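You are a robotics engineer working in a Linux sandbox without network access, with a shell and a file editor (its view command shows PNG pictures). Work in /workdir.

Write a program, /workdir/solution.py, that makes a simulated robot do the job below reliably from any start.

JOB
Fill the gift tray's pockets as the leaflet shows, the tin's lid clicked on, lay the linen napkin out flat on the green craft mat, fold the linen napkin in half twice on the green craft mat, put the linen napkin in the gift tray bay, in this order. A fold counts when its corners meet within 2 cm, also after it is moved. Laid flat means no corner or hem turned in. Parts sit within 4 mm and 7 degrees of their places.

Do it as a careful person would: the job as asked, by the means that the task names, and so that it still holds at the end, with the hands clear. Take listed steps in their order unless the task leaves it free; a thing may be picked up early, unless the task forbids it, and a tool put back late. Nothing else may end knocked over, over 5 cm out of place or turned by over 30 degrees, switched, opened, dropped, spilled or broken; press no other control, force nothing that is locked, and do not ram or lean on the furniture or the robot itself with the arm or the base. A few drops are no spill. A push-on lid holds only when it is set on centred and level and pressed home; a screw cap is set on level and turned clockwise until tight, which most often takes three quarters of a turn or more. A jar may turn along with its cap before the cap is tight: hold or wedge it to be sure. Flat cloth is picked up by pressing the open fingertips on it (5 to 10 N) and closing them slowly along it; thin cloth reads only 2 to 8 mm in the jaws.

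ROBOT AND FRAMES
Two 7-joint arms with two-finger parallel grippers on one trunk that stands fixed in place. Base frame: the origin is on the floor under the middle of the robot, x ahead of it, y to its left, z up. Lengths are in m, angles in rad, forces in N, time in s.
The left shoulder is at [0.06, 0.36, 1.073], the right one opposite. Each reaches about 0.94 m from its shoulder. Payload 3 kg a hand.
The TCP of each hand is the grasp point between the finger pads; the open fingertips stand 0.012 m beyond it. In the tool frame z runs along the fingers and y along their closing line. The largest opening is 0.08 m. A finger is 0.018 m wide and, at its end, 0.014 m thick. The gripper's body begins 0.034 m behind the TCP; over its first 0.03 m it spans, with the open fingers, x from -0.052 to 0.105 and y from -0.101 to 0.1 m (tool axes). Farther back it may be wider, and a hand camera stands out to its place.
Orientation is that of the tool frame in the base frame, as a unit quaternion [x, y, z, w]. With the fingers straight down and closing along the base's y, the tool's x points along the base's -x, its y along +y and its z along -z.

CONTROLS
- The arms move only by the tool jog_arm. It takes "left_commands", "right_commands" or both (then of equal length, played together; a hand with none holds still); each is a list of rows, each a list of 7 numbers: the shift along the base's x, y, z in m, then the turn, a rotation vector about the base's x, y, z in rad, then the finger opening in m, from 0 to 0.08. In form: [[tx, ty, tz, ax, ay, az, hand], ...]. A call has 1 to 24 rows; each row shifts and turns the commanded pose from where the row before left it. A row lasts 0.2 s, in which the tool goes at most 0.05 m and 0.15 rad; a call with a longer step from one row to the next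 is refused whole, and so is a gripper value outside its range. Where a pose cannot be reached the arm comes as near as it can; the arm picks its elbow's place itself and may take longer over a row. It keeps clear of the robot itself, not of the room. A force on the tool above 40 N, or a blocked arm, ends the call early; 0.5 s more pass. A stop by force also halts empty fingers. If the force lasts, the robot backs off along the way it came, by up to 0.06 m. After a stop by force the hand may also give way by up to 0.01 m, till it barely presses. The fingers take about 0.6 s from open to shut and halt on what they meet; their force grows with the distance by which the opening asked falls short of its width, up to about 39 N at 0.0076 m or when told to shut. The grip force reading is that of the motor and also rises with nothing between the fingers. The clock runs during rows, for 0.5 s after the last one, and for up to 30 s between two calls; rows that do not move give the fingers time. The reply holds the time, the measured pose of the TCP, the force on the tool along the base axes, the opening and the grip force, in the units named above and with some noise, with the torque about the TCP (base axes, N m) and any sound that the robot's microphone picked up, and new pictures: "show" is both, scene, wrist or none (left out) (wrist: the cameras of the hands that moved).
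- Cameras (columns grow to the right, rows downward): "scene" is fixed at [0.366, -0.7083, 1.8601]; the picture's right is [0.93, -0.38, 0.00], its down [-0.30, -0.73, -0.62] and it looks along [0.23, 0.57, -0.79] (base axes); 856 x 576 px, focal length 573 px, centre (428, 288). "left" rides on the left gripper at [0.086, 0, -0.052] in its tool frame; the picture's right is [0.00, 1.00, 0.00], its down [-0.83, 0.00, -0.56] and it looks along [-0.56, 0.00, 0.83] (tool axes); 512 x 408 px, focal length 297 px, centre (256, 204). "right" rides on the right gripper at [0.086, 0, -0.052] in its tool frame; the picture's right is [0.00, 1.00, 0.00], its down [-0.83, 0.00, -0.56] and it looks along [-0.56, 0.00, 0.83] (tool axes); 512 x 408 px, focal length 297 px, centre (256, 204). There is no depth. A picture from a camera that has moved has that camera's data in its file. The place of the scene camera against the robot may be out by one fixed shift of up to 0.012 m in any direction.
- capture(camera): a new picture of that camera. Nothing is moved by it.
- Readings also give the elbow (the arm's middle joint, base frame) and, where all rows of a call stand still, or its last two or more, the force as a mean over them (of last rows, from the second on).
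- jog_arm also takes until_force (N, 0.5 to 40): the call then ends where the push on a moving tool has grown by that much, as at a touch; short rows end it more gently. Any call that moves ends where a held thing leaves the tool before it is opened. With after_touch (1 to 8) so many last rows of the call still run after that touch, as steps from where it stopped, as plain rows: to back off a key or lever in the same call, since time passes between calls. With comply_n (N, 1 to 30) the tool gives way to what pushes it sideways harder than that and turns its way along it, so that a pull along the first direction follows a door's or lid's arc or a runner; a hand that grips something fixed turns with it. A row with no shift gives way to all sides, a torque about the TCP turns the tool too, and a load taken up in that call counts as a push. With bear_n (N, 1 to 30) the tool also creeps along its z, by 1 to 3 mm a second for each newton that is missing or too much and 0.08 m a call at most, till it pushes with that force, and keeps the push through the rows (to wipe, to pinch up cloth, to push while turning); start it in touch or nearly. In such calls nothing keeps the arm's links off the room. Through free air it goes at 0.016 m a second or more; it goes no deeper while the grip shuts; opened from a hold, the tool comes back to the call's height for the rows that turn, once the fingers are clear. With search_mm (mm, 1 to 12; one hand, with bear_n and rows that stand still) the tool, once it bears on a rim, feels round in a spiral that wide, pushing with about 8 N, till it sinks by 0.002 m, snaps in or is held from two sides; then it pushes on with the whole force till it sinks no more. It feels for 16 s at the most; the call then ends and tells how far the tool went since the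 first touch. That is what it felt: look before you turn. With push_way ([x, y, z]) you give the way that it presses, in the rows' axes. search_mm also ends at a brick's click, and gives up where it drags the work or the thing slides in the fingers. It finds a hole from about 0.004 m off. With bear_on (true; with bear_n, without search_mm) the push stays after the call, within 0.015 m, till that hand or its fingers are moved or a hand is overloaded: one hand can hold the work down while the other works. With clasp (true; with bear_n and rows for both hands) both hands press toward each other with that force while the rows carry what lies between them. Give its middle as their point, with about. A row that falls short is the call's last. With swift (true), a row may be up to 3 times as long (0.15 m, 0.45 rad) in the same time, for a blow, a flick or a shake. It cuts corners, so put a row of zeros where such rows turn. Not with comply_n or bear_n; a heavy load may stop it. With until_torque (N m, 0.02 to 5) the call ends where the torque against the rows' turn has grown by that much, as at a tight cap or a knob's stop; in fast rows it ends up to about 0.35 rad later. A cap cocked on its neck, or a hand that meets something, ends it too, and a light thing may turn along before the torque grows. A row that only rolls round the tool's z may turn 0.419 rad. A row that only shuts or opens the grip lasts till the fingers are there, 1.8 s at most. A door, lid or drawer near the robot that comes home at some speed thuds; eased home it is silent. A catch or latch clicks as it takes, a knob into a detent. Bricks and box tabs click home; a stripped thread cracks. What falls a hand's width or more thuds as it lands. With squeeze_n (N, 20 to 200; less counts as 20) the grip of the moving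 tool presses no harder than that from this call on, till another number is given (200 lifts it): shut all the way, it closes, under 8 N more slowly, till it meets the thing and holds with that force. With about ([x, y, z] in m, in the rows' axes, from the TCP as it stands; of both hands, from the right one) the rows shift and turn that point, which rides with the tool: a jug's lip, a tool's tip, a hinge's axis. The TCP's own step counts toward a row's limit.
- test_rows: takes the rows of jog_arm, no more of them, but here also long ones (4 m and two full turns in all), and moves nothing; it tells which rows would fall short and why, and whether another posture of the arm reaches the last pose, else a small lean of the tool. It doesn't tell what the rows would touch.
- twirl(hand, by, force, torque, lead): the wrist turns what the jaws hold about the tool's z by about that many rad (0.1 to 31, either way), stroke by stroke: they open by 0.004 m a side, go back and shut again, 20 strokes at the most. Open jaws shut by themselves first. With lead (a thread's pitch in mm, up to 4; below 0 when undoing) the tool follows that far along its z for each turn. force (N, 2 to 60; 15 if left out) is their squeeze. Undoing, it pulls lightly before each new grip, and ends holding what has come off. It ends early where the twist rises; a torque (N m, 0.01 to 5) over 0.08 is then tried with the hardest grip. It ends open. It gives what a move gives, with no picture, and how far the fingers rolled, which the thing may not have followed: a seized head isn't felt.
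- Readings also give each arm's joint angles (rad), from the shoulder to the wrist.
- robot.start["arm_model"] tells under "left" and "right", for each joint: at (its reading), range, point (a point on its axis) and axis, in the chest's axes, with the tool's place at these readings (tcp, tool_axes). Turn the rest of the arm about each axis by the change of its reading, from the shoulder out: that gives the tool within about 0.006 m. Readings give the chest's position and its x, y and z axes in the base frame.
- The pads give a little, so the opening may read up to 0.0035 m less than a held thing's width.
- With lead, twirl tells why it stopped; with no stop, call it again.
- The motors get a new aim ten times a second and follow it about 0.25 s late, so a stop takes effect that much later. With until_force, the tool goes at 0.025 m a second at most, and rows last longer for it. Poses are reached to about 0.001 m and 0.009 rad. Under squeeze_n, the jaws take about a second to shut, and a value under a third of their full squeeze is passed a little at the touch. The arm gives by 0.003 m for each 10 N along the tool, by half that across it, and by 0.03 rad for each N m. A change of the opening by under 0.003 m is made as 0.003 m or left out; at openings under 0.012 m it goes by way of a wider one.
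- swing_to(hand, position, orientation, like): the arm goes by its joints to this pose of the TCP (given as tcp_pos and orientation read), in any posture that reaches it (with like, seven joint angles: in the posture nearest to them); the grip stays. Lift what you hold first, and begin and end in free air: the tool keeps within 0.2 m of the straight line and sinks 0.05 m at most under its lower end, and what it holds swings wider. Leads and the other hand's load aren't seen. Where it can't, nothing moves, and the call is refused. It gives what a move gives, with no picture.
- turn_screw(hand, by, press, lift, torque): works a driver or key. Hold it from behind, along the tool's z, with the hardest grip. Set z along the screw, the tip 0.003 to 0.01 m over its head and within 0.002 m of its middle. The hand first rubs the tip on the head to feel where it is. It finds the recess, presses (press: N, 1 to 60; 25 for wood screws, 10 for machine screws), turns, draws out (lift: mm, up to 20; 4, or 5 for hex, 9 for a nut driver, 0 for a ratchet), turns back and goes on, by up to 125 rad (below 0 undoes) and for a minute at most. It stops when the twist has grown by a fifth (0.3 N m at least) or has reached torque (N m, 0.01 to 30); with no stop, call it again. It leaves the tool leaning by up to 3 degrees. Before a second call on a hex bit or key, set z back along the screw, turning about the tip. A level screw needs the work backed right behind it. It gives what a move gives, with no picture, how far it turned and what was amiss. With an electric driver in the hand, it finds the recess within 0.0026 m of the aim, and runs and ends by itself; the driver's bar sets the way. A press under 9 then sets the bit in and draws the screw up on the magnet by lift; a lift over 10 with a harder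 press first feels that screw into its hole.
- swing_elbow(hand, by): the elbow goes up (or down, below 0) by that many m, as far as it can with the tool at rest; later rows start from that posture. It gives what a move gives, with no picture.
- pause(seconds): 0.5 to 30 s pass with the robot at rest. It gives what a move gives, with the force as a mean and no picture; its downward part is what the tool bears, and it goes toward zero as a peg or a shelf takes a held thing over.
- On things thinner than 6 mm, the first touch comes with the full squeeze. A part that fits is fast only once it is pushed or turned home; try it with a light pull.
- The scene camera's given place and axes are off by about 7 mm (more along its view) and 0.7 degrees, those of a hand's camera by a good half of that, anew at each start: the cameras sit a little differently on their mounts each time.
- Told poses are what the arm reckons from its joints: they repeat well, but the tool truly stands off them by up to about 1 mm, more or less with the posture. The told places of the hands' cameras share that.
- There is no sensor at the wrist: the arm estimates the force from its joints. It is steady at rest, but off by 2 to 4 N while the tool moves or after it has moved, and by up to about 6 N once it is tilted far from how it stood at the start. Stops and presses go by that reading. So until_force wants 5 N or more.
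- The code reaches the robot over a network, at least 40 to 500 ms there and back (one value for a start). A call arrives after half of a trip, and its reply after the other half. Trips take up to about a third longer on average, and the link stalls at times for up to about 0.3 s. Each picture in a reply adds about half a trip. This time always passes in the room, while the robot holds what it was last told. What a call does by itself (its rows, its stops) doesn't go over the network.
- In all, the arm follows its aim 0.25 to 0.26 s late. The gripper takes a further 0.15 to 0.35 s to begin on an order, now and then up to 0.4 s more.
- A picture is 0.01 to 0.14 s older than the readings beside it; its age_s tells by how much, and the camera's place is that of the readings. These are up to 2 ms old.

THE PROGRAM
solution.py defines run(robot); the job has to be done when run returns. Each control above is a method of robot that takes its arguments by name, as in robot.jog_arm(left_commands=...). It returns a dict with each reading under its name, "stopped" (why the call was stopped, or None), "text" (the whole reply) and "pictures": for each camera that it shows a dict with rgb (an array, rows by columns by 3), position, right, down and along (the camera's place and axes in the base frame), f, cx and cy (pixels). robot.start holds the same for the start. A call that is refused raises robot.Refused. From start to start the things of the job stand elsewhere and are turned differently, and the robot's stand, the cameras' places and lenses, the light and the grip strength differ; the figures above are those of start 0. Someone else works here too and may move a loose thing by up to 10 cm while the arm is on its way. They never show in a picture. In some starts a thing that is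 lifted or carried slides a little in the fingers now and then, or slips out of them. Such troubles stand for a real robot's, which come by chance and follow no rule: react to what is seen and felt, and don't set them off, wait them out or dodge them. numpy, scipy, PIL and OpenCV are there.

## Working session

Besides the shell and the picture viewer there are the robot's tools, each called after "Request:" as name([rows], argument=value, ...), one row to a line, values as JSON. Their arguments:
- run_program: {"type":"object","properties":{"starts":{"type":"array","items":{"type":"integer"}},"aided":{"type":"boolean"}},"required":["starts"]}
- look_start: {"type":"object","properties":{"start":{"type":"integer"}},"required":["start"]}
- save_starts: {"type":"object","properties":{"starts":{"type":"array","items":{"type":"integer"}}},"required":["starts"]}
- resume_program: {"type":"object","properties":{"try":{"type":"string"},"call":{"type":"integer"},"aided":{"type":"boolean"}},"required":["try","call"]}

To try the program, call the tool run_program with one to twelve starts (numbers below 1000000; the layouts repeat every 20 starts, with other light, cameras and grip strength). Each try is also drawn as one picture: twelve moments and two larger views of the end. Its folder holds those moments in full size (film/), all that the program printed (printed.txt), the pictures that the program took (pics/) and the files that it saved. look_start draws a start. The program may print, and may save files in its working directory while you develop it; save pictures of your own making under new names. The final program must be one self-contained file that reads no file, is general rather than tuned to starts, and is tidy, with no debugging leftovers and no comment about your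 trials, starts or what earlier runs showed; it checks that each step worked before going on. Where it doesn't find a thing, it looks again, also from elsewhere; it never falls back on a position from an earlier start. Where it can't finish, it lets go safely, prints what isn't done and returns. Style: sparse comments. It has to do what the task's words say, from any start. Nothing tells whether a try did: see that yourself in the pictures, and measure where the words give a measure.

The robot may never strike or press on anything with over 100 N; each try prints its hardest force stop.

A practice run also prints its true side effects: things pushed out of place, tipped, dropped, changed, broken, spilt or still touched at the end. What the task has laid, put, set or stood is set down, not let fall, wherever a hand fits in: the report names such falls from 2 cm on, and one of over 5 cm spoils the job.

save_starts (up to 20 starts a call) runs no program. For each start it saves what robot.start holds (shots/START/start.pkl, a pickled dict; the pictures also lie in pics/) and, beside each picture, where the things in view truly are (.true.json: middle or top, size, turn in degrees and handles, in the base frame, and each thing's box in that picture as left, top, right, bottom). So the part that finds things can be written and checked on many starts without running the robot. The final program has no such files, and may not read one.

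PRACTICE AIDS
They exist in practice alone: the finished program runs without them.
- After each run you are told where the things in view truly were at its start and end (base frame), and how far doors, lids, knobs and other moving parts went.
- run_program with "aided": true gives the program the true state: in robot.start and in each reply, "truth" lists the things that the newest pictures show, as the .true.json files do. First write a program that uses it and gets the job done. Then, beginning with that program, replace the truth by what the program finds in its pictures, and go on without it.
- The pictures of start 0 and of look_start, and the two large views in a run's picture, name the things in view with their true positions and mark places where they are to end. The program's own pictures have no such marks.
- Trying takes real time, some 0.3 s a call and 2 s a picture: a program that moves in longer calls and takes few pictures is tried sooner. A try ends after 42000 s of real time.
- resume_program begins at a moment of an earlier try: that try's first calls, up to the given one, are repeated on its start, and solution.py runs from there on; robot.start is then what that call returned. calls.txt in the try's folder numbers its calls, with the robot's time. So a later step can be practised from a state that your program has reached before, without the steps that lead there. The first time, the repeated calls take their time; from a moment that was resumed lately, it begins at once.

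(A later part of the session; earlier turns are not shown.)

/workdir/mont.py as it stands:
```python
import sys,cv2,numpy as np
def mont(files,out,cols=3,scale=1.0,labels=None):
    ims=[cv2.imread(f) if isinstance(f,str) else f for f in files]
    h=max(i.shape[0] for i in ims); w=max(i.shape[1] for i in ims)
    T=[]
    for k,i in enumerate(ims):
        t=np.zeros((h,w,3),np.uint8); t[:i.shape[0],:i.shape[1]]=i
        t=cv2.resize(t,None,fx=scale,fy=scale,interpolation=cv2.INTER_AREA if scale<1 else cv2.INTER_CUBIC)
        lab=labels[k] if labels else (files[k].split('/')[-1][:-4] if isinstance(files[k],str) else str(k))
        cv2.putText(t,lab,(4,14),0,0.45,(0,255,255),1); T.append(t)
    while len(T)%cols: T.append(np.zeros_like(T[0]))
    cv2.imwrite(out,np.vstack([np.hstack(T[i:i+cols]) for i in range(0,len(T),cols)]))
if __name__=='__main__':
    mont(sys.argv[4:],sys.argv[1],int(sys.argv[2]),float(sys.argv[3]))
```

Request:
resume_program(try="023_start11", call=64, aided=true)

```text
start 11: the program ran to its end; ended at 202 s after 25 calls; force stops 0; side effects: none; picture: runs/025_start11/film.png
truly, at the start (base frame, m): votive cup middle [0.45, -0.353, 0.757], turned -11.0 degrees; candle tin middle [0.664, -0.33, 0.76], turned -89.0 degrees; sealed scent vial middle [0.585, -0.439, 0.771], turned -143.0 degrees; matchbox middle [0.475, -0.431, 0.758], turned 53.0 degrees; votive candle middle [0.704, -0.15, 0.765], turned -119.0 degrees; tin lid middle [0.574, -0.312, 0.746], turned -103.0 degrees; linen napkin middle [0.726, -0.014, 0.762], its own corners [[0.682, -0.112, 0.745], [0.79, -0.056, 0.741], [0.789, -0.035, 0.75], [0.629, 0.051, 0.756]], 22% lying open; green craft mat top [0.635, 0.4, 0.742], turned -90.0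 degrees; gift tray bay top [0.515, -0.043, 0.745], turned -90.0 degrees; wooden gift tray middle [0.515, -0.08, 0.754], turned -90.0 degrees; gift set leaflet middle [0.876, -0.26, 0.883], turned -90.0 degrees; blue flower glass middle [0.615, -0.575, 0.77], turned -90.0 degrees
truly, at the end (base frame, m): votive cup middle [0.45, -0.353, 0.757], turned -11.0 degrees; candle tin middle [0.664, -0.33, 0.76], turned -89.0 degrees; sealed scent vial middle [0.585, -0.439, 0.771], turned -143.0 degrees; matchbox middle [0.475, -0.431, 0.758], turned 53.0 degrees; votive candle middle [0.704, -0.15, 0.765], turned -119.0 degrees; tin lid middle [0.574, -0.312, 0.746], turned -103.0 degrees; linen napkin middle [0.599, 0.372, 0.743], its own corners [[0.455, 0.531, 0.743], [0.48, 0.196, 0.743], [0.775, 0.218, 0.745], [0.737, 0.536, 0.743]], 94% lying open; green craft mat top [0.635, 0.4, 0.742], turned -90.0 degrees; gift tray bay top [0.515, -0.043, 0.745], turned -90.0 degrees; folded yellow t-shirt middle [0.511, 0.815, 0.771], turned -89.0 degrees; folded yellow t-shirt middle [0.51, 0.807, 0.75], turned -91.0 degrees; blue flower glass middle [0.615, -0.575, 0.77], turned -90.0 degrees; wooden gift tray middle [0.515, -0.08, 0.754], turned -90.0 degrees; blue flower glass middle [0.585, -0.66, 0.77], turned -90.0 degrees; blue flower glass middle [0.705, -0.575, 0.77], turned -90.0 degrees
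stroke 312 z1; 317 z1; 319 z1; 320 z1;
```

Request:
resume_program(try="023_start11", call=64, aided=true)

```text
start 11: the program ran to its end; ended at 211 s after 28 calls; force stops 0; side effects: none; picture: runs/026_start11/film.png
truly, at the start (base frame, m): votive cup middle [0.45, -0.353, 0.757], turned -11.0 degrees; candle tin middle [0.664, -0.33, 0.76], turned -89.0 degrees; sealed scent vial middle [0.585, -0.439, 0.771], turned -143.0 degrees; matchbox middle [0.475, -0.431, 0.758], turned 53.0 degrees; votive candle middle [0.704, -0.15, 0.765], turned -119.0 degrees; tin lid middle [0.574, -0.312, 0.746], turned -103.0 degrees; linen napkin middle [0.726, -0.014, 0.762], its own corners [[0.682, -0.112, 0.745], [0.79, -0.056, 0.741], [0.789, -0.035, 0.75], [0.629, 0.051, 0.756]], 22% lying open; green craft mat top [0.635, 0.4, 0.742], turned -90.0 degrees; gift tray bay top [0.515, -0.043, 0.745], turned -90.0 degrees; wooden gift tray middle [0.515, -0.08, 0.754], turned -90.0 degrees; gift set leaflet middle [0.876, -0.26, 0.883], turned -90.0 degrees; blue flower glass middle [0.615, -0.575, 0.77], turned -90.0 degrees
truly, at the end (base frame, m): votive cup middle [0.45, -0.353, 0.757], turned -11.0 degrees; candle tin middle [0.664, -0.33, 0.76], turned -89.0 degrees; sealed scent vial middle [0.585, -0.439, 0.771], turned -143.0 degrees; matchbox middle [0.475, -0.431, 0.758], turned 53.0 degrees; votive candle middle [0.704, -0.15, 0.765], turned -119.0 degrees; tin lid middle [0.574, -0.312, 0.746], turned -103.0 degrees; linen napkin middle [0.573, 0.355, 0.744], its own corners [[0.433, 0.518, 0.743], [0.449, 0.184, 0.743], [0.743, 0.194, 0.745], [0.686, 0.475, 0.743]], 91% lying open; green craft mat top [0.635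, 0.4, 0.742], turned -90.0 degrees; gift tray bay top [0.515, -0.043, 0.745], turned -90.0 degrees; blue flower glass middle [0.615, -0.575, 0.77], turned -90.0 degrees; wooden gift tray middle [0.515, -0.08, 0.754], turned -90.0 degrees; rumpled yellow t-shirt middle [0.781, 0.837, 0.772], its own corners (two of the hem, then the upper outer ends) [[0.72, 0.835, 0.742], [0.769, 0.827, 0.742], [0.813, 0.737, 0.741], [0.733, 0.912, 0.743]], the middle of its top edge [0.877, 0.826, 0.742], 21% lying open; folded yellow t-shirt middle [0.511, 0.815, 0.771], turned -89.0 degrees; folded yellow t-shirt middle [0.51, 0.807, 0.75], turned -91.0 degrees; blue flower glass middle [0.585, -0.66, 0.77], turned -90.0 degrees; blue flower glass middle [0.705, -0.575, 0.77], turned -90.0 degrees
diag 312 z1; 295 z1; 290 z1; 286 z1;
```

Request:
resume_program(try="023_start11", call=64, aided=true)

```text
start 11: the program ran to its end; ended at 209 s after 28 calls; force stops 0; side effects: none; picture: runs/027_start11/film.png
truly, at the start (base frame, m): votive cup middle [0.45, -0.353, 0.757], turned -11.0 degrees; candle tin middle [0.664, -0.33, 0.76], turned -89.0 degrees; sealed scent vial middle [0.585, -0.439, 0.771], turned -143.0 degrees; matchbox middle [0.475, -0.431, 0.758], turned 53.0 degrees; votive candle middle [0.704, -0.15, 0.765], turned -119.0 degrees; tin lid middle [0.574, -0.312, 0.746], turned -103.0 degrees; linen napkin middle [0.726, -0.014, 0.762], its own corners [[0.682, -0.112, 0.745], [0.79, -0.056, 0.741], [0.789, -0.035, 0.75], [0.629, 0.051, 0.756]], 22% lying open; green craft mat top [0.635, 0.4, 0.742], turned -90.0 degrees; gift tray bay top [0.515, -0.043, 0.745], turned -90.0 degrees; wooden gift tray middle [0.515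, -0.08, 0.754], turned -90.0 degrees; gift set leaflet middle [0.876, -0.26, 0.883], turned -90.0 degrees; blue flower glass middle [0.615, -0.575, 0.77], turned -90.0 degrees
truly, at the end (base frame, m): votive cup middle [0.45, -0.353, 0.757], turned -11.0 degrees; candle tin middle [0.664, -0.33, 0.76], turned -89.0 degrees; sealed scent vial middle [0.585, -0.439, 0.771], turned -143.0 degrees; matchbox middle [0.475, -0.431, 0.758], turned 53.0 degrees; votive candle middle [0.704, -0.15, 0.765], turned -119.0 degrees; tin lid middle [0.574, -0.312, 0.746], turned -103.0 degrees; linen napkin middle [0.595, 0.37, 0.744], its own corners [[0.463, 0.533, 0.743], [0.473, 0.196, 0.743], [0.771, 0.219, 0.745], [0.728, 0.515, 0.743]], 90% lying open; green craft mat top [0.635, 0.4, 0.742], turned -90.0 degrees; gift tray bay top [0.515, -0.043, 0.745], turned -90.0 degrees; blue flower glass middle [0.615, -0.575, 0.77], turned -90.0 degrees; wooden gift tray middle [0.515, -0.08, 0.754], turned -90.0 degrees; folded yellow t-shirt middle [0.511, 0.815, 0.771], turned -89.0 degrees; folded yellow t-shirt middle [0.51, 0.807, 0.75], turned -91.0 degrees; blue flower glass middle [0.585, -0.66, 0.77], turned -90.0 degrees; blue flower glass middle [0.705, -0.575, 0.77], turned -90.0 degrees
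along 312 z1; 316 z1; 299 z1; 299 z1;
```

Request:
resume_program(try="023_start11", call=64, aided=true)

```text
start 11: the program ran to its end; ended at 224 s after 34 calls; force stops 0; side effects: none; picture: runs/028_start11/film.png
truly, at the start (base frame, m): votive cup middle [0.45, -0.353, 0.757], turned -11.0 degrees; candle tin middle [0.664, -0.33, 0.76], turned -89.0 degrees; sealed scent vial middle [0.585, -0.439, 0.771], turned -143.0 degrees; matchbox middle [0.475, -0.431, 0.758], turned 53.0 degrees; votive candle middle [0.704, -0.15, 0.765], turned -119.0 degrees; tin lid middle [0.574, -0.312, 0.746], turned -103.0 degrees; linen napkin middle [0.726, -0.014, 0.762], its own corners [[0.682, -0.112, 0.745], [0.79, -0.056, 0.741], [0.789, -0.035, 0.75], [0.629, 0.051, 0.756]], 22% lying open; green craft mat top [0.635, 0.4, 0.742], turned -90.0 degrees; gift tray bay top [0.515, -0.043, 0.745], turned -90.0 degrees; wooden gift tray middle [0.515, -0.08, 0.754], turned -90.0 degrees; gift set leaflet middle [0.876, -0.26, 0.883], turned -90.0 degrees; blue flower glass middle [0.615, -0.575, 0.77], turned -90.0 degrees
truly, at the end (base frame, m): votive cup middle [0.45, -0.353, 0.757], turned -11.0 degrees; candle tin middle [0.664, -0.33, 0.76], turned -89.0 degrees; sealed scent vial middle [0.585, -0.439, 0.771], turned -143.0 degrees; matchbox middle [0.475, -0.431, 0.758], turned 53.0 degrees; votive candle middle [0.704, -0.15, 0.765], turned -119.0 degrees; tin lid middle [0.574, -0.312, 0.746], turned -103.0 degrees; linen napkin middle [0.536, 0.271, 0.758], its own corners [[0.447, 0.251, 0.749], [0.503, 0.237, 0.743], [0.594, 0.252, 0.743], [0.579, 0.318, 0.743]], 19% lying open; green craft mat top [0.635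, 0.4, 0.742], turned -90.0 degrees; gift tray bay top [0.515, -0.043, 0.745], turned -90.0 degrees; blue flower glass middle [0.615, -0.575, 0.77], turned -90.0 degrees; wooden gift tray middle [0.515, -0.08, 0.754], turned -90.0 degrees; blue flower glass middle [0.585, -0.66, 0.77], turned -90.0 degrees; blue flower glass middle [0.705, -0.575, 0.77], turned -90.0 degrees
whip 312 z1; 121 z7; 61 z1; 67 z1;
```

```bash
cd /workdir; ls; ls src runs; cat b.sh; wc -l src/*.py; cat src/core.py
```

```text
__pycache__
an1.py
an2.py
an3.py
an4.py
an5.py
b.sh
lg.sh
mock.py
mockdir
mont.py
pics
runs
shots
solution.py
src
start0
t_col.py
t_out.py
tools.py
v
runs:
002_start5
003_start12
003_start5
004_start0
004_start1
004_start10
004_start12
004_start13
004_start15
004_start2
004_start3
004_start5
004_start6
004_start7
004_start8
005_start1
005_start11
005_start12
005_start14
005_start16
005_start19
005_start2
005_start4
005_start5
005_start6
005_start7
005_start9
006_start6
007_start6
008_start6
009_start0
009_start1
009_start11
009_start12
009_start14
009_start19
009_start2
009_start4
009_start5
009_start6
009_start7
009_start9
010_start0
010_start1
010_start11
010_start12
010_start14
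010_start19
010_start2
010_start4
010_start5
010_start6
010_start7
010_start9
011_start12
012_start0
012_start1
012_start11
012_start12
012_start14
012_start19
012_start2
012_start4
012_start5
012_start6
012_start7
012_start9
013_start9
014_start9
015_start9
016_start9
017_start9
018_start9
019_start9
020_start9
021_start9
022_start9
023_start0
023_start1
023_start10
023_start11
023_start13
023_start14
023_start3
023_start4
023_start5
023_start6
023_start8
023_start9
024_start11
025_start11
026_start11
027_start11
028_start11

src:
cloth.py
cloth_old.py
cloth_v2.py
cloth_v3.py
core.py
dbg.py
see_cloth.py
x0.py
x1.py
x10.py
x11.py
x12.py
x13.py
x14.py
x15.py
x16.py
x17.py
x18.py
x2.py
x3.py
x4.py
x5.py
x6.py
x7.py
x8.py
x9.py
xc.py
xlib.py
xlib2.py
xlib3.py
#!/bin/bash
cd /workdir/src; cat core.py see_cloth.py cloth.py dbg.py xlib3.py $1.py > ../solution.py; python3 -m py_compile ../solution.py
   472 src/cloth.py
   291 src/cloth_old.py
   383 src/cloth_v2.py
   436 src/cloth_v3.py
   258 src/core.py
    43 src/dbg.py
   161 src/see_cloth.py
    46 src/x0.py
    23 src/x1.py
    64 src/x10.py
    25 src/x11.py
    23 src/x12.py
    51 src/x13.py
    13 src/x14.py
    21 src/x15.py
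    16 src/x16.py
    70 src/x17.py
    30 src/x18.py
    49 src/x2.py
   105 src/x3.py
    34 src/x4.py
    25 src/x5.py
     7 src/x6.py
    57 src/x7.py
    44 src/x8.py
    37 src/x9.py
    52 src/xc.py
    61 src/xlib.py
    92 src/xlib2.py
    25 src/xlib3.py
  3014 total
"""Packs the gift tray, then lays out, folds and stows the napkin."""
import itertools

import cv2
import numpy as np
from scipy import ndimage
from scipy.optimize import least_squares
from scipy.spatial.transform import Rotation as Rot

HANDS = ("left", "right")
BENCH = 0.74
TIPS = 0.012
OPEN = 0.08
DOWN = Rot.from_quat([0, 1, 0, 0])
UP = np.array([0.0, 0.0, 1.0])
CAMERA_AT = np.array([0.086, 0.0, -0.052])
SHOULDER = {"left": np.array([0.06, 0.36, 1.073]), "right": np.array([0.06, -0.36, 1.073])}
norm = np.linalg.norm


class Trouble(Exception):
    """A step did not work."""


# ---------------------------------------------------------------- geometry

def unit(v):
    v = np.asarray(v, float)
    return v / max(norm(v), 1e-12)


def heading(angle):
    return np.array([np.cos(angle), np.sin(angle)])


def bearing(v):
    return float(np.arctan2(v[1], v[0]))


def across(v):
    return np.array([-v[1], v[0]])


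def wrap(angle, period=2 * np.pi):
    return (angle + period / 2) % period - period / 2


def at(xy, z):
    return np.array([xy[0], xy[1], z], float)


def upright(yaw=0.0, lean=0.0):
    """Fingers down, the camera behind the heading yaw, fingertips swung ahead by lean."""
    return Rot.from_euler("z", yaw) * Rot.from_euler("y", -lean) * DOWN


def radial(hand, xy):
    return bearing(np.asarray(xy)[:2] - SHOULDER[hand][:2])


def stretch(hand, pos, rot):
    """Distance from the shoulder to the wrist."""
    z = rot.apply(UP)
    v = np.asarray(pos) - 0.207 * z - SHOULDER[hand]
    axial = v @ z
    return float(np.hypot(axial, norm(v - axial * z) - 0.088))


def wrist_room(hand, xy, yaw):
    """Angle left to the nearer stop of the last joint; yaw is not wrapped."""
    turn = (yaw - radial(hand, xy)) * (1 if hand == "left" else -1)
    return min(2.07 - turn, turn + 3.64)


def reaching(hand, pos, wanted):
    """The orientation nearest to the wanted one that the arm reaches comfortably."""
    side = at(across(heading(radial(hand, pos))), 0.0)
    tried = []
    for lean in sorted(np.radians(np.arange(-30, 76, 2)), key=abs):
        tried.append(Rot.from_rotvec(-lean * side) * wanted)
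        if 0.27 <= stretch(hand, pos, tried[-1]) <= 0.69:
            return tried[-1]
    return min(tried, key=lambda rot: abs(stretch(hand, pos, rot) - 0.5))


def in_reach(hand, pos):
    return stretch(hand, pos, reaching(hand, pos, DOWN)) <= 0.692


def easy_yaw(hand, xy, yaw, period=np.pi, turn=0.0):
    """The equivalent yaw that suits the wrist best, also after a further turn."""
    return min((yaw + k * period for k in range(-4, 5)), key=lambda y: abs(y + turn / 2 - radial(hand, xy))
               + 30 * max(0.0, 0.3 - min(wrist_room(hand, xy, y), wrist_room(hand, xy, y + turn))))


class View:
    """A picture with the pose of its camera."""

    def __init__(self, picture, mount=None):
        self.rgb = np.asarray(picture["rgb"])
        self.told = np.array(picture["position"], float), Rot.from_matrix(
            np.array([picture["right"], picture["down"], picture["along"]], float).T).as_matrix()
        self.f, self.centre = picture["f"], np.array([picture["cx"], picture["cy"]]) - 0.5
        self.size = self.rgb.shape[1::-1]
        self.correct(np.zeros(6) if mount is None else mount)

    def correct(self, mount):
        pos, axes = self.told
        self.pos = pos + axes @ mount[:3]
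        self.axes = axes @ Rot.from_rotvec(mount[3:]).as_matrix()

    def project(self, points):
        q = (np.asarray(points, float) - self.pos) @ self.axes
        return q[..., :2] / np.maximum(q[..., 2:], 1e-4) * self.f + self.centre

    def ray(self, pixels):
        q = (np.asarray(pixels, float) - self.centre) / self.f
        return np.concatenate([q, np.ones_like(q[..., :1])], -1) @ self.axes.T

    def on_plane(self, pixels, z):
        d = self.ray(pixels)
        return self.pos + d * (z - self.pos[2]) / np.minimum(d[..., 2:], -1e-6)

    def sample(self, image, pixels):
        p = np.asarray(pixels, np.float32)
        grid = p.reshape(-1, p.shape[-2], 2)
        out = cv2.remap(image, grid[..., 0], grid[..., 1], cv2.INTER_LINEAR, borderValue=0)
        return out.reshape(p.shape[:-1] + image.shape[2:])


class Chart:
    """A level raster over the bench: columns run along x, rows along y."""

    def __init__(self, middle, half, step):
        self.step = step
        self.origin = np.asarray(middle, float)[:2] - half
        n = np.round(2 * np.broadcast_to(half, 2) / step).astype(int) + 1
        self.xy = self.origin + step * np.stack(np.meshgrid(np.arange(n[0]), np.arange(n[1])), -1)

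    def draw(self, view, image, z):
        points = np.concatenate([self.xy, np.full(self.xy.shape[:2] + (1,), z)], -1)
        return view.sample(image, view.project(points))

    def world(self, cells):
        return self.origin + self.step * np.asarray(cells, float)

    def cell(self, xy):
        return (np.asarray(xy, float) - self.origin) / self.step


# ---------------------------------------------------------------- the robot

class Rig:
    """Both arms, moved through absolute poses."""

    def __init__(self, robot):
        self.robot = robot
        self.state = dict(robot.start)
        self.grip = {h: OPEN for h in HANDS}
        self.mount = {h: np.zeros(6) for h in HANDS}
        self.heard = ""
        dbg_init(self)  #DBG
        self.aim = {h: (self.pos(h), self.rot(h)) for h in HANDS}

    def call(self, control, **arguments):
        reply = getattr(self.robot, control)(**arguments)
        self.state.update(reply)
        self.heard += "".join(line for line in reply["text"].lower().splitlines() if "sound" in line or "heard" in line)
        dbg_call(self, control, arguments, reply)  #DBG
        return reply

    def pos(self, hand):
        return np.array(self.state[hand + "_tcp_pos"], float)

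    def rot(self, hand):
        return Rot.from_quat(self.state[hand + "_orientation"])

    def force(self, hand):
        return np.array(self.state[hand + "_contact_force"], float)

    def width(self, hand):
        return float(self.state[hand + "_grip_width"])

    def joints(self, hand):
        return np.array(self.state[hand + "_joint angles"], float)

    def yaw(self, hand):
        """The hand's yaw, unwrapped the way its last joint stands."""
        y = self.rot(hand).apply([0, 1, 0])
        rough = radial(hand, self.pos(hand)) + self.joints(hand)[6] * (1 if hand == "left" else -1)
        return rough + wrap(bearing(y) - np.pi / 2 - rough)

    def look(self, hand):
        view = View(self.call("capture", camera=hand)["pictures"][hand], self.mount[hand])
        view.opening = self.width(hand)
        return view

    def play(self, rows, **options):
        """Sends rows in as many calls as needed; returns why they stopped, or None."""
        for first in range(0, len(next(iter(rows.values()))), 24):
            batch = {h: np.array(r[first:first + 24], float) for h, r in rows.items()}
            stopped = self.call("jog_arm", **{h + "_commands": r.tolist() for h, r in batch.items()}, **options)["stopped"]
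            for h, r in batch.items():
                pos, rot = self.aim[h]
                for row in r:
                    pos, rot = pos + row[:3], Rot.from_rotvec(row[3:6]) * rot
                self.aim[h] = pos, rot
                if not stopped and (norm(pos - self.pos(h)) > 0.014 or (rot * self.rot(h).inv()).magnitude() > 0.12):
                    stopped = "fell short"
                    log("FELL SHORT", h, pos)  #DBG
            if stopped:
                self.aim.update({h: (self.pos(h), self.rot(h)) for h in rows})
                return stopped
        return None

    def settle(self, *hands):
        """At rest in free air, the measured pose is the commanded one."""
        self.aim.update({h: (self.pos(h), self.rot(h)) for h in hands})

    def travel(self, *stations, pace=0.048, **options):
        """Each station maps hands to (position, orientation, opening); None keeps a value."""
        hands = [h for h in HANDS if any(h in s for s in stations)]
        now = dict(self.aim)
        rows = {h: [] for h in hands}
        for station in stations:
            steps = {}
            for h in hands:
                pos, rot, grip = (*station.get(h, ()), None, None, None)[:3]
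                pos = now[h][0] if pos is None else np.asarray(pos, float)
                rot = now[h][1] if rot is None else rot
                if grip is not None:
                    self.grip[h] = float(np.clip(grip, 0.0, OPEN))
                steps[h] = np.r_[pos - now[h][0], (rot * now[h][1].inv()).as_rotvec()]
                now[h] = pos, rot
            need = max(max(norm(s[:3]) / station.get("pace", pace), norm(s[3:]) / 0.145) for s in steps.values())
            n = max(int(np.ceil(need)), station.get("rows", 1))
            for h in hands:
                rows[h] += [np.r_[steps[h] / n, self.grip[h]]] * n
        return self.play(rows, **options)

    def route(self, hand, pos, yaw, lean=None, grip=None):
        """Stations of a straight move in which the wrist turns the way its joint allows."""
        start, pos, yaw0 = self.pos(hand), np.asarray(pos, float), self.yaw(hand)
        goal = reaching(hand, pos, upright(yaw)) if lean is None else upright(yaw, lean)
        tilt0 = (upright(yaw0).inv() * self.rot(hand)).as_rotvec()
        tilt1 = (upright(yaw).inv() * goal).as_rotvec()
        n = int(np.ceil(abs(yaw - yaw0) / 1.4)) or 1
        return [{hand: (start + t * (pos - start),
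                        upright(yaw0 + t * (yaw - yaw0)) * Rot.from_rotvec(tilt0 + t * (tilt1 - tilt0)), grip)}
                for t in np.arange(1, n + 1) / n]

    def go(self, hand, pos=None, rot=None, grip=None, **options):
        return self.travel({hand: (pos, rot, grip)}, **options)


def viewpoint(camera, yaw, lean):
    """Where the TCP is when the hand's camera is at this place."""
    return np.asarray(camera, float) - upright(yaw, lean).apply(CAMERA_AT)
```

```bash
cd /workdir; cat src/see_cloth.py; cat src/dbg.py; cat tools.py
```

```text
# ---------------------------------------------------------------- seeing the mat and the napkin

MAT = 0.742
SIDE = 0.335


def redness(rgb):
    light = np.log(cv2.GaussianBlur(rgb.astype(np.float32), (0, 0), 0.8) + 4)
    return light[..., 0] - light[..., 1]


def grown(mask, by):
    return cv2.dilate(mask.astype(np.uint8), cv2.getStructuringElement(cv2.MORPH_ELLIPSE, (2 * by + 1,) * 2)) > 0


def biggest(mask, weight=None):
    labels, count = ndimage.label(mask)
    if not count:
        return mask
    return labels == 1 + np.argmax(ndimage.sum(mask if weight is None else weight, labels, range(1, count + 1)))


def hidden(view):
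    """Pixels behind the hand's own fingers or at the picture's border."""
    mask = np.ones(view.size[::-1], np.uint8)
    mask[3:-3, 3:-3] = 0
    axes = np.array([[0, 1, 0], [-0.829, 0, -0.559], [-0.559, 0, 0.829]])
    for side in (-1, 1):
        box = np.array([[x, side * (view.opening / 2 + y), z] for x in (-0.013, 0.013) for y, z in
                        ((-0.002, 0.014), (0.018, 0.014), (-0.002, -0.034), (0.036, -0.034))])
        q = (box - CAMERA_AT) @ axes.T
        pixels = q[:, :2] / q[:, 2:] * view.f + view.centre
        cv2.fillConvexPoly(mask, cv2.convexHull(np.int32(pixels)), 1)
    return mask > 0


class Frame:
    """A level rectangle: local x points away from the robot, local y to its left."""

    def __init__(self, centre, yaw, half):
        self.centre, self.yaw, self.half = np.asarray(centre, float), yaw, np.asarray(half, float)
        self.axes = np.array([heading(yaw), across(heading(yaw))])

    def local(self, xy):
        return (np.asarray(xy, float)[..., :2] - self.centre) @ self.axes.T

    def world(self, xy):
        return self.centre + np.asarray(xy, float) @ self.axes

    def holds(self, xy, margin=0.0):
        return np.all(np.abs(self.local(xy)) <= self.half - margin, axis=-1)


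def enclosing(points):
    """The smallest Frame round the points."""
    yaw = wrap(np.radians(cv2.minAreaRect(np.float32(points) * 1000)[2]), np.pi / 2)
    turned = Frame((0, 0), yaw, (0, 0))
    low, high = turned.local(points).min(0), turned.local(points).max(0)
    return Frame(turned.world((low + high) / 2), yaw, (high - low) / 2)


def green_area(views):
    chart = Chart((0.7, 0.3), np.array([0.55, 0.75]), 0.003)
    green = sum(chart.draw(v, np.float32((redness(v.rgb) < -0.17) & (v.rgb[..., 1] > 0.97 * v.rgb[..., 2])), MAT) for v in views)
    green = biggest(ndimage.binary_opening(green > 0.5, iterations=2))
    return enclosing(chart.xy[green]) if green.sum() > 1000 else None


def napkin_pixels(view, mat):
    red = redness(view.rgb)
    sure = ndimage.binary_opening(red > 0.56, iterations=1)
    if sure.sum() < 150:
        return None
    level = np.median(red[biggest(sure)])
    sure = ndimage.binary_opening(red > level - 0.17, iterations=1)
    grid = np.stack(np.meshgrid(np.arange(view.size[0]), np.arange(view.size[1])), -1)
    over_mat = mat.holds(view.on_plane(grid, MAT), 0.012)
    mask = sure | (over_mat & (red > level - 0.55)) | (grown(sure, 2) & (red > level - 0.28))
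    return ndimage.binary_fill_holes(biggest(mask, sure))


class Corner:
    """A tip of an outline with the directions and straight lengths of its two edges."""

    def __init__(self, tip, edges, lengths, blunt):
        self.tip, self.edges, self.lengths, self.blunt = tip, edges, lengths, blunt
        self.angle = np.degrees(np.arccos(np.clip(edges[0] @ edges[1], -1, 1)))
        self.inward = unit(edges[0] + edges[1])
        self.doubt = (abs(self.angle - 90) / 14) ** 2 + (blunt / 0.006) ** 2 + (0.03 / min(lengths)) ** 2

    def edge_toward(self, xy):
        return int(self.edges[1] @ (xy - self.tip) > self.edges[0] @ (xy - self.tip))


class Outline:
    """The napkin's outline on a level plane, in steps of 2 mm."""
    STEP = 0.002

    def __init__(self, view, mask, z):
        contour = max(cv2.findContours(cv2.resize(mask.astype(np.uint8), None, fx=2, fy=2, interpolation=cv2.INTER_NEAREST),
                                       cv2.RETR_EXTERNAL, cv2.CHAIN_APPROX_NONE)[0], key=len)[:, 0]
        cut = grown(hidden(view), 2)[contour[:, 1] // 2, contour[:, 0] // 2]
        pixels = ndimage.gaussian_filter1d((contour - 0.5) / 2, 2.0, axis=0, mode="wrap")
        points = view.on_plane(pixels, z)[:, :2]
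        away = norm(points - view.pos[:2], axis=1)
        points = view.pos[:2] + (points - view.pos[:2]) * np.minimum(1, 0.9 / away)[:, None]
        path = np.r_[0, np.cumsum(norm(np.diff(points, axis=0), axis=1))]
        marks = np.arange(0, path[-1], self.STEP)
        self.points = np.stack([np.interp(marks, path, points[:, i]) for i in (0, 1)], 1)
        self.seen = np.interp(marks, path, 1.0 * (cut | (away > 0.9))) < 0.01
        moments = cv2.moments(np.float32(self.points * 1000))
        self.area = moments["m00"] / 1e6
        self.centre = np.array([moments["m10"], moments["m01"]]) / max(moments["m00"], 1) / 1000
        self.corners = self.find_corners()

    def covers(self, xy):
        """Distance inside the outline."""
        return cv2.pointPolygonTest(np.float32(self.points * 1000), tuple(float(c) * 1000 for c in xy[:2]), True) / 1000

    def edge(self, start, way):
        """A line through the outline that leaves this index: point, direction, straight length."""
        run = (start + way * np.arange(3, min(190, len(self.points) // 2))) % len(self.points)
        points, n = self.points[run], 10
        for _ in range(4):
            middle = points[:min(n, 30)].mean(0)
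            along = np.linalg.svd(points[:min(n, 30)] - middle)[2][0]
            along = along * np.sign(along @ (middle - self.points[start]) or 1)
            off = np.abs((points - middle) @ across(along)) > 0.002 + 0.06 * self.STEP * np.arange(len(run))
            n = max(int(np.argmax(np.r_[off | ~self.seen[run], True])), 4)
        return middle, along, (n + 3) * self.STEP

    def find_corners(self):
        p, corners = self.points, []
        if len(p) < 60:
            return corners
        back, ahead = np.roll(p, 9, 0) - p, np.roll(p, -9, 0) - p
        turn = np.sign(np.sum(p[:, 0] * np.roll(p[:, 1], -1) - p[:, 1] * np.roll(p[:, 0], -1)))
        angle = np.arctan2(turn * (ahead[:, 0] * back[:, 1] - ahead[:, 1] * back[:, 0]), np.sum(back * ahead, 1)) % (2 * np.pi)
        clear = ndimage.minimum_filter1d(self.seen, 9, mode="wrap")
        for i in np.flatnonzero((angle == ndimage.minimum_filter1d(angle, 15, mode="wrap")) & (angle < 2.4) & clear):
            (p0, e0, l0), (p1, e1, l1) = self.edge(i, -1), self.edge(i, 1)
            if abs(e0 @ e1) < 0.95:
                tip = p0 + e0 * np.linalg.solve(np.array([e0, -e1]).T, p1 - p0)[0]
                blunt = norm(p - tip, axis=1).min()
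                corners.append(Corner(tip if blunt < 0.008 else p[i], (e0, e1), (l0, l1), blunt))
        return corners

    def quadrangle(self):
        """The four corners of a roughly rectangular outline: near right, far right, far left, near left."""
        box = enclosing(self.points)
        local, lines = box.local(self.points), []
        for axis, side in ((1, -1), (0, 1), (1, 1), (0, -1)):
            points = self.points[(np.abs(local[:, 1 - axis]) < 0.85 * box.half[1 - axis]) & (side * local[:, axis] > box.half[axis] - 0.035)]
            if len(points) < 20:
                return None
            vx, vy, x, y = cv2.fitLine(np.float32(points * 1000), cv2.DIST_L1, 0, 0.01, 0.001).ravel()
            lines.append(np.cross([x / 1000, y / 1000, 1], [vx, vy, 0]))
        crossings = np.cross(np.roll(lines, 1, 0), lines)
        return crossings[:, :2] / crossings[:, 2:]


# ---------------------------------------------------------------- development only
import time, json, traceback
np.set_printoptions(precision=4, suppress=True, linewidth=200)
_T0 = time.time()
_LOG = open('log.txt', 'w')
_PICS = open('pics.jsonl', 'w')
TRUTH = {}
TAG = ['']
def log(*a):
    print(*a, file=_LOG); _LOG.flush()
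def tag(s):
    TAG[0] = s; log('##', s)
def _truth(reply):
    for t in reply.get('truth', []) or []:
        TRUTH[t['name']] = t
def dbg_init(rig):
    _truth(rig.robot.start); rig.ncall = 0
    if 'left_tcp_pos' not in rig.state:
        rig.call('pause', seconds=0.5)
    for h in HANDS:
        rig.grip[h] = 0.0 if rig.state[h + '_finger_force'] > 3 else min(OPEN, rig.width(h))
def dbg_call(rig, control, arguments, reply):
    rig.ncall += 1
    _truth(reply)
    for c, p in (reply.get('pictures') or {}).items():
        n = [t for t in reply.get('truth', []) or [] if t['name'] == 'linen napkin']
        print(json.dumps(dict(call=rig.ncall, cam=c, tag=TAG[0], truth=reply.get('truth'), mount=list(rig.mount.get(c, np.zeros(6))),
              state={k: v for k, v in rig.state.items() if k.startswith(c + '_')})), file=_PICS); _PICS.flush()
        log(f'{rig.ncall} pic {c}', *([n[0]['own_corners'], n[0]['lies_open'], n[0]['top_z']] if n else []))
    if 't' in reply:
        hs = [h for h in HANDS if h + '_commands' in arguments or arguments.get('hand') == h] or HANDS
        opts = {k: v for k, v in arguments.items() if not k.endswith('_commands')}
        extra = [l for l in reply['text'].splitlines() if not l.startswith(('t:', 'left_', 'right_', 'chest', 'left joints allow', 'right joints allow'))]
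        log(f"{rig.ncall} t{reply['t']:.1f} w{time.time() - _T0:.0f} {control[:3]}", opts or '',
            *[f"{h[0].upper()} {reply[h + '_tcp_pos']} F{reply[h + '_contact_force']} g{reply[h + '_grip_width']} {reply[h + '_finger_force']}N q{[round(x, 2) for x in reply[h + '_joint angles']]}" for h in hs], *extra)
def own(rig=None):
    return np.array(TRUTH['linen napkin']['own_corners'])
KEYS={0: [0.5045, 0.2239, 1.0019, 0.4455, -0.7401, 1.0078], 1: [0.4825, 0.0552, 1.001, 0.4407, -0.2865, 1.0281], 2: [0.5672, 0.1374, 1.0884, 0.4096, -0.3438, 1.0205], 3: [0.5424, 0.433, 1.0233, 0.4055, -0.0625, 1.0859], 4: [0.6522, 0.1412, 1.0043, 0.4503, -0.3028, 1.0163], 5: [0.5143, 0.1981, 1.0829, 0.4838, -0.2006, 1.0265], 6: [0.608, 0.1616, 1.0622, 0.5004, -0.2942, 0.9942], 7: [0.4968, 0.1637, 1.0355, 0.5921, -0.22, 1.0062], 8: [0.6512, 0.2378, 1.0629, 0.5819, -0.2793, 0.9965], 9: [0.6437, 0.1803, 1.0487, 0.4988, -0.2137, 0.9944], 10: [0.4718, 0.2329, 0.9857, 0.5518, -0.1617, 1.0091], 11: [0.4782, 0.2186, 1.0223, 0.5694, -0.2033, 0.9887], 12: [0.5613, 0.2581, 1.0586, 0.5896, -0.2763, 1.0504], 13: [0.5546, 0.3562, 0.9852, 0.6297, -0.1465, 0.9944], 14: [0.568, 0.2035, 1.0897, 0.6045, -0.2814, 0.995], 15: [0.6053, 0.1941, 1.0828, 0.4809, -0.2229, 1.0728], 16: [0.6344, 0.2862, 1.0479, 0.4961, -0.2771, 1.0092], 17: [0.5786, 0.2273, 1.0855, 0.5713, -0.245, 1.069], 18: [0.602, 0.3055, 1.054, 0.5494, -0.2562, 1.0914], 19: [0.4819, 0.0565, 1.0174, 0.5727, -0.3296, 1.0744]}
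def which(robot):
    v = np.array(robot.start['left_tcp_pos'] + robot.start['right_tcp_pos'])
    return min(KEYS, key=lambda k: np.abs(v - KEYS[k]).sum())
import json,glob,os,sys,pickle,cv2,numpy as np
from mont import mont
np.set_printoptions(precision=4,suppress=True,linewidth=200)
def loadpic(png):
    p=json.load(open(png[:-4]+'.json')); p['rgb']=cv2.imread(png)[:,:,::-1].copy(); p['file']=png; return p
def pics(run):
    files=sorted([f for f in glob.glob(run+'/pics/*.png') if not os.path.basename(f).startswith('000_')],key=lambda f:int(os.path.basename(f).split('_')[0]))
    meta=[json.loads(l) for l in open(run+'/pics.jsonl')] if os.path.exists(run+'/pics.jsonl') else []
    files=files[len(files)-len(meta):] if meta else files
    return [dict(m,file=f) for f,m in zip(files,meta)]
def load(mods):
    g={}
    src=''.join(open(f'/workdir/src/{m}.py').read() for m in mods)
    g.update(log=lambda *a:None,tag=lambda s:None,dump=lambda *a,**k:None)
    exec(compile(src,'src','exec'),g); return g
def sheet(runs,tags,out,cols=None,scale=0.5,cams=('left','right')):
    F=[];L=[]
    for r in runs:
        for p in pics(r):
            if p['cam'] in cams and (tags is None or any(p['tag']==t or (t.endswith('*') and p['tag'].startswith(t[:-1])) for t in tags)):
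                F.append(p['file']);L.append(f"{r.split('start')[-1]} {p['tag']} #{p['call']}{p['cam'][0]}")
    mont(F,out,cols or 6,scale,L)
if __name__=='__main__':
    runs=sorted(sum([glob.glob('runs/'+x) for x in sys.argv[1].split(',')],[]),key=lambda r:(r.split('_')[0],int(''.join(c for c in r.split('start')[-1].split('_')[0] if c.isdigit()) or 0)))
    sheet(runs,None if sys.argv[2]=='all' else sys.argv[2].split(','),'v/a.png',int(sys.argv[3]),float(sys.argv[4]))
```

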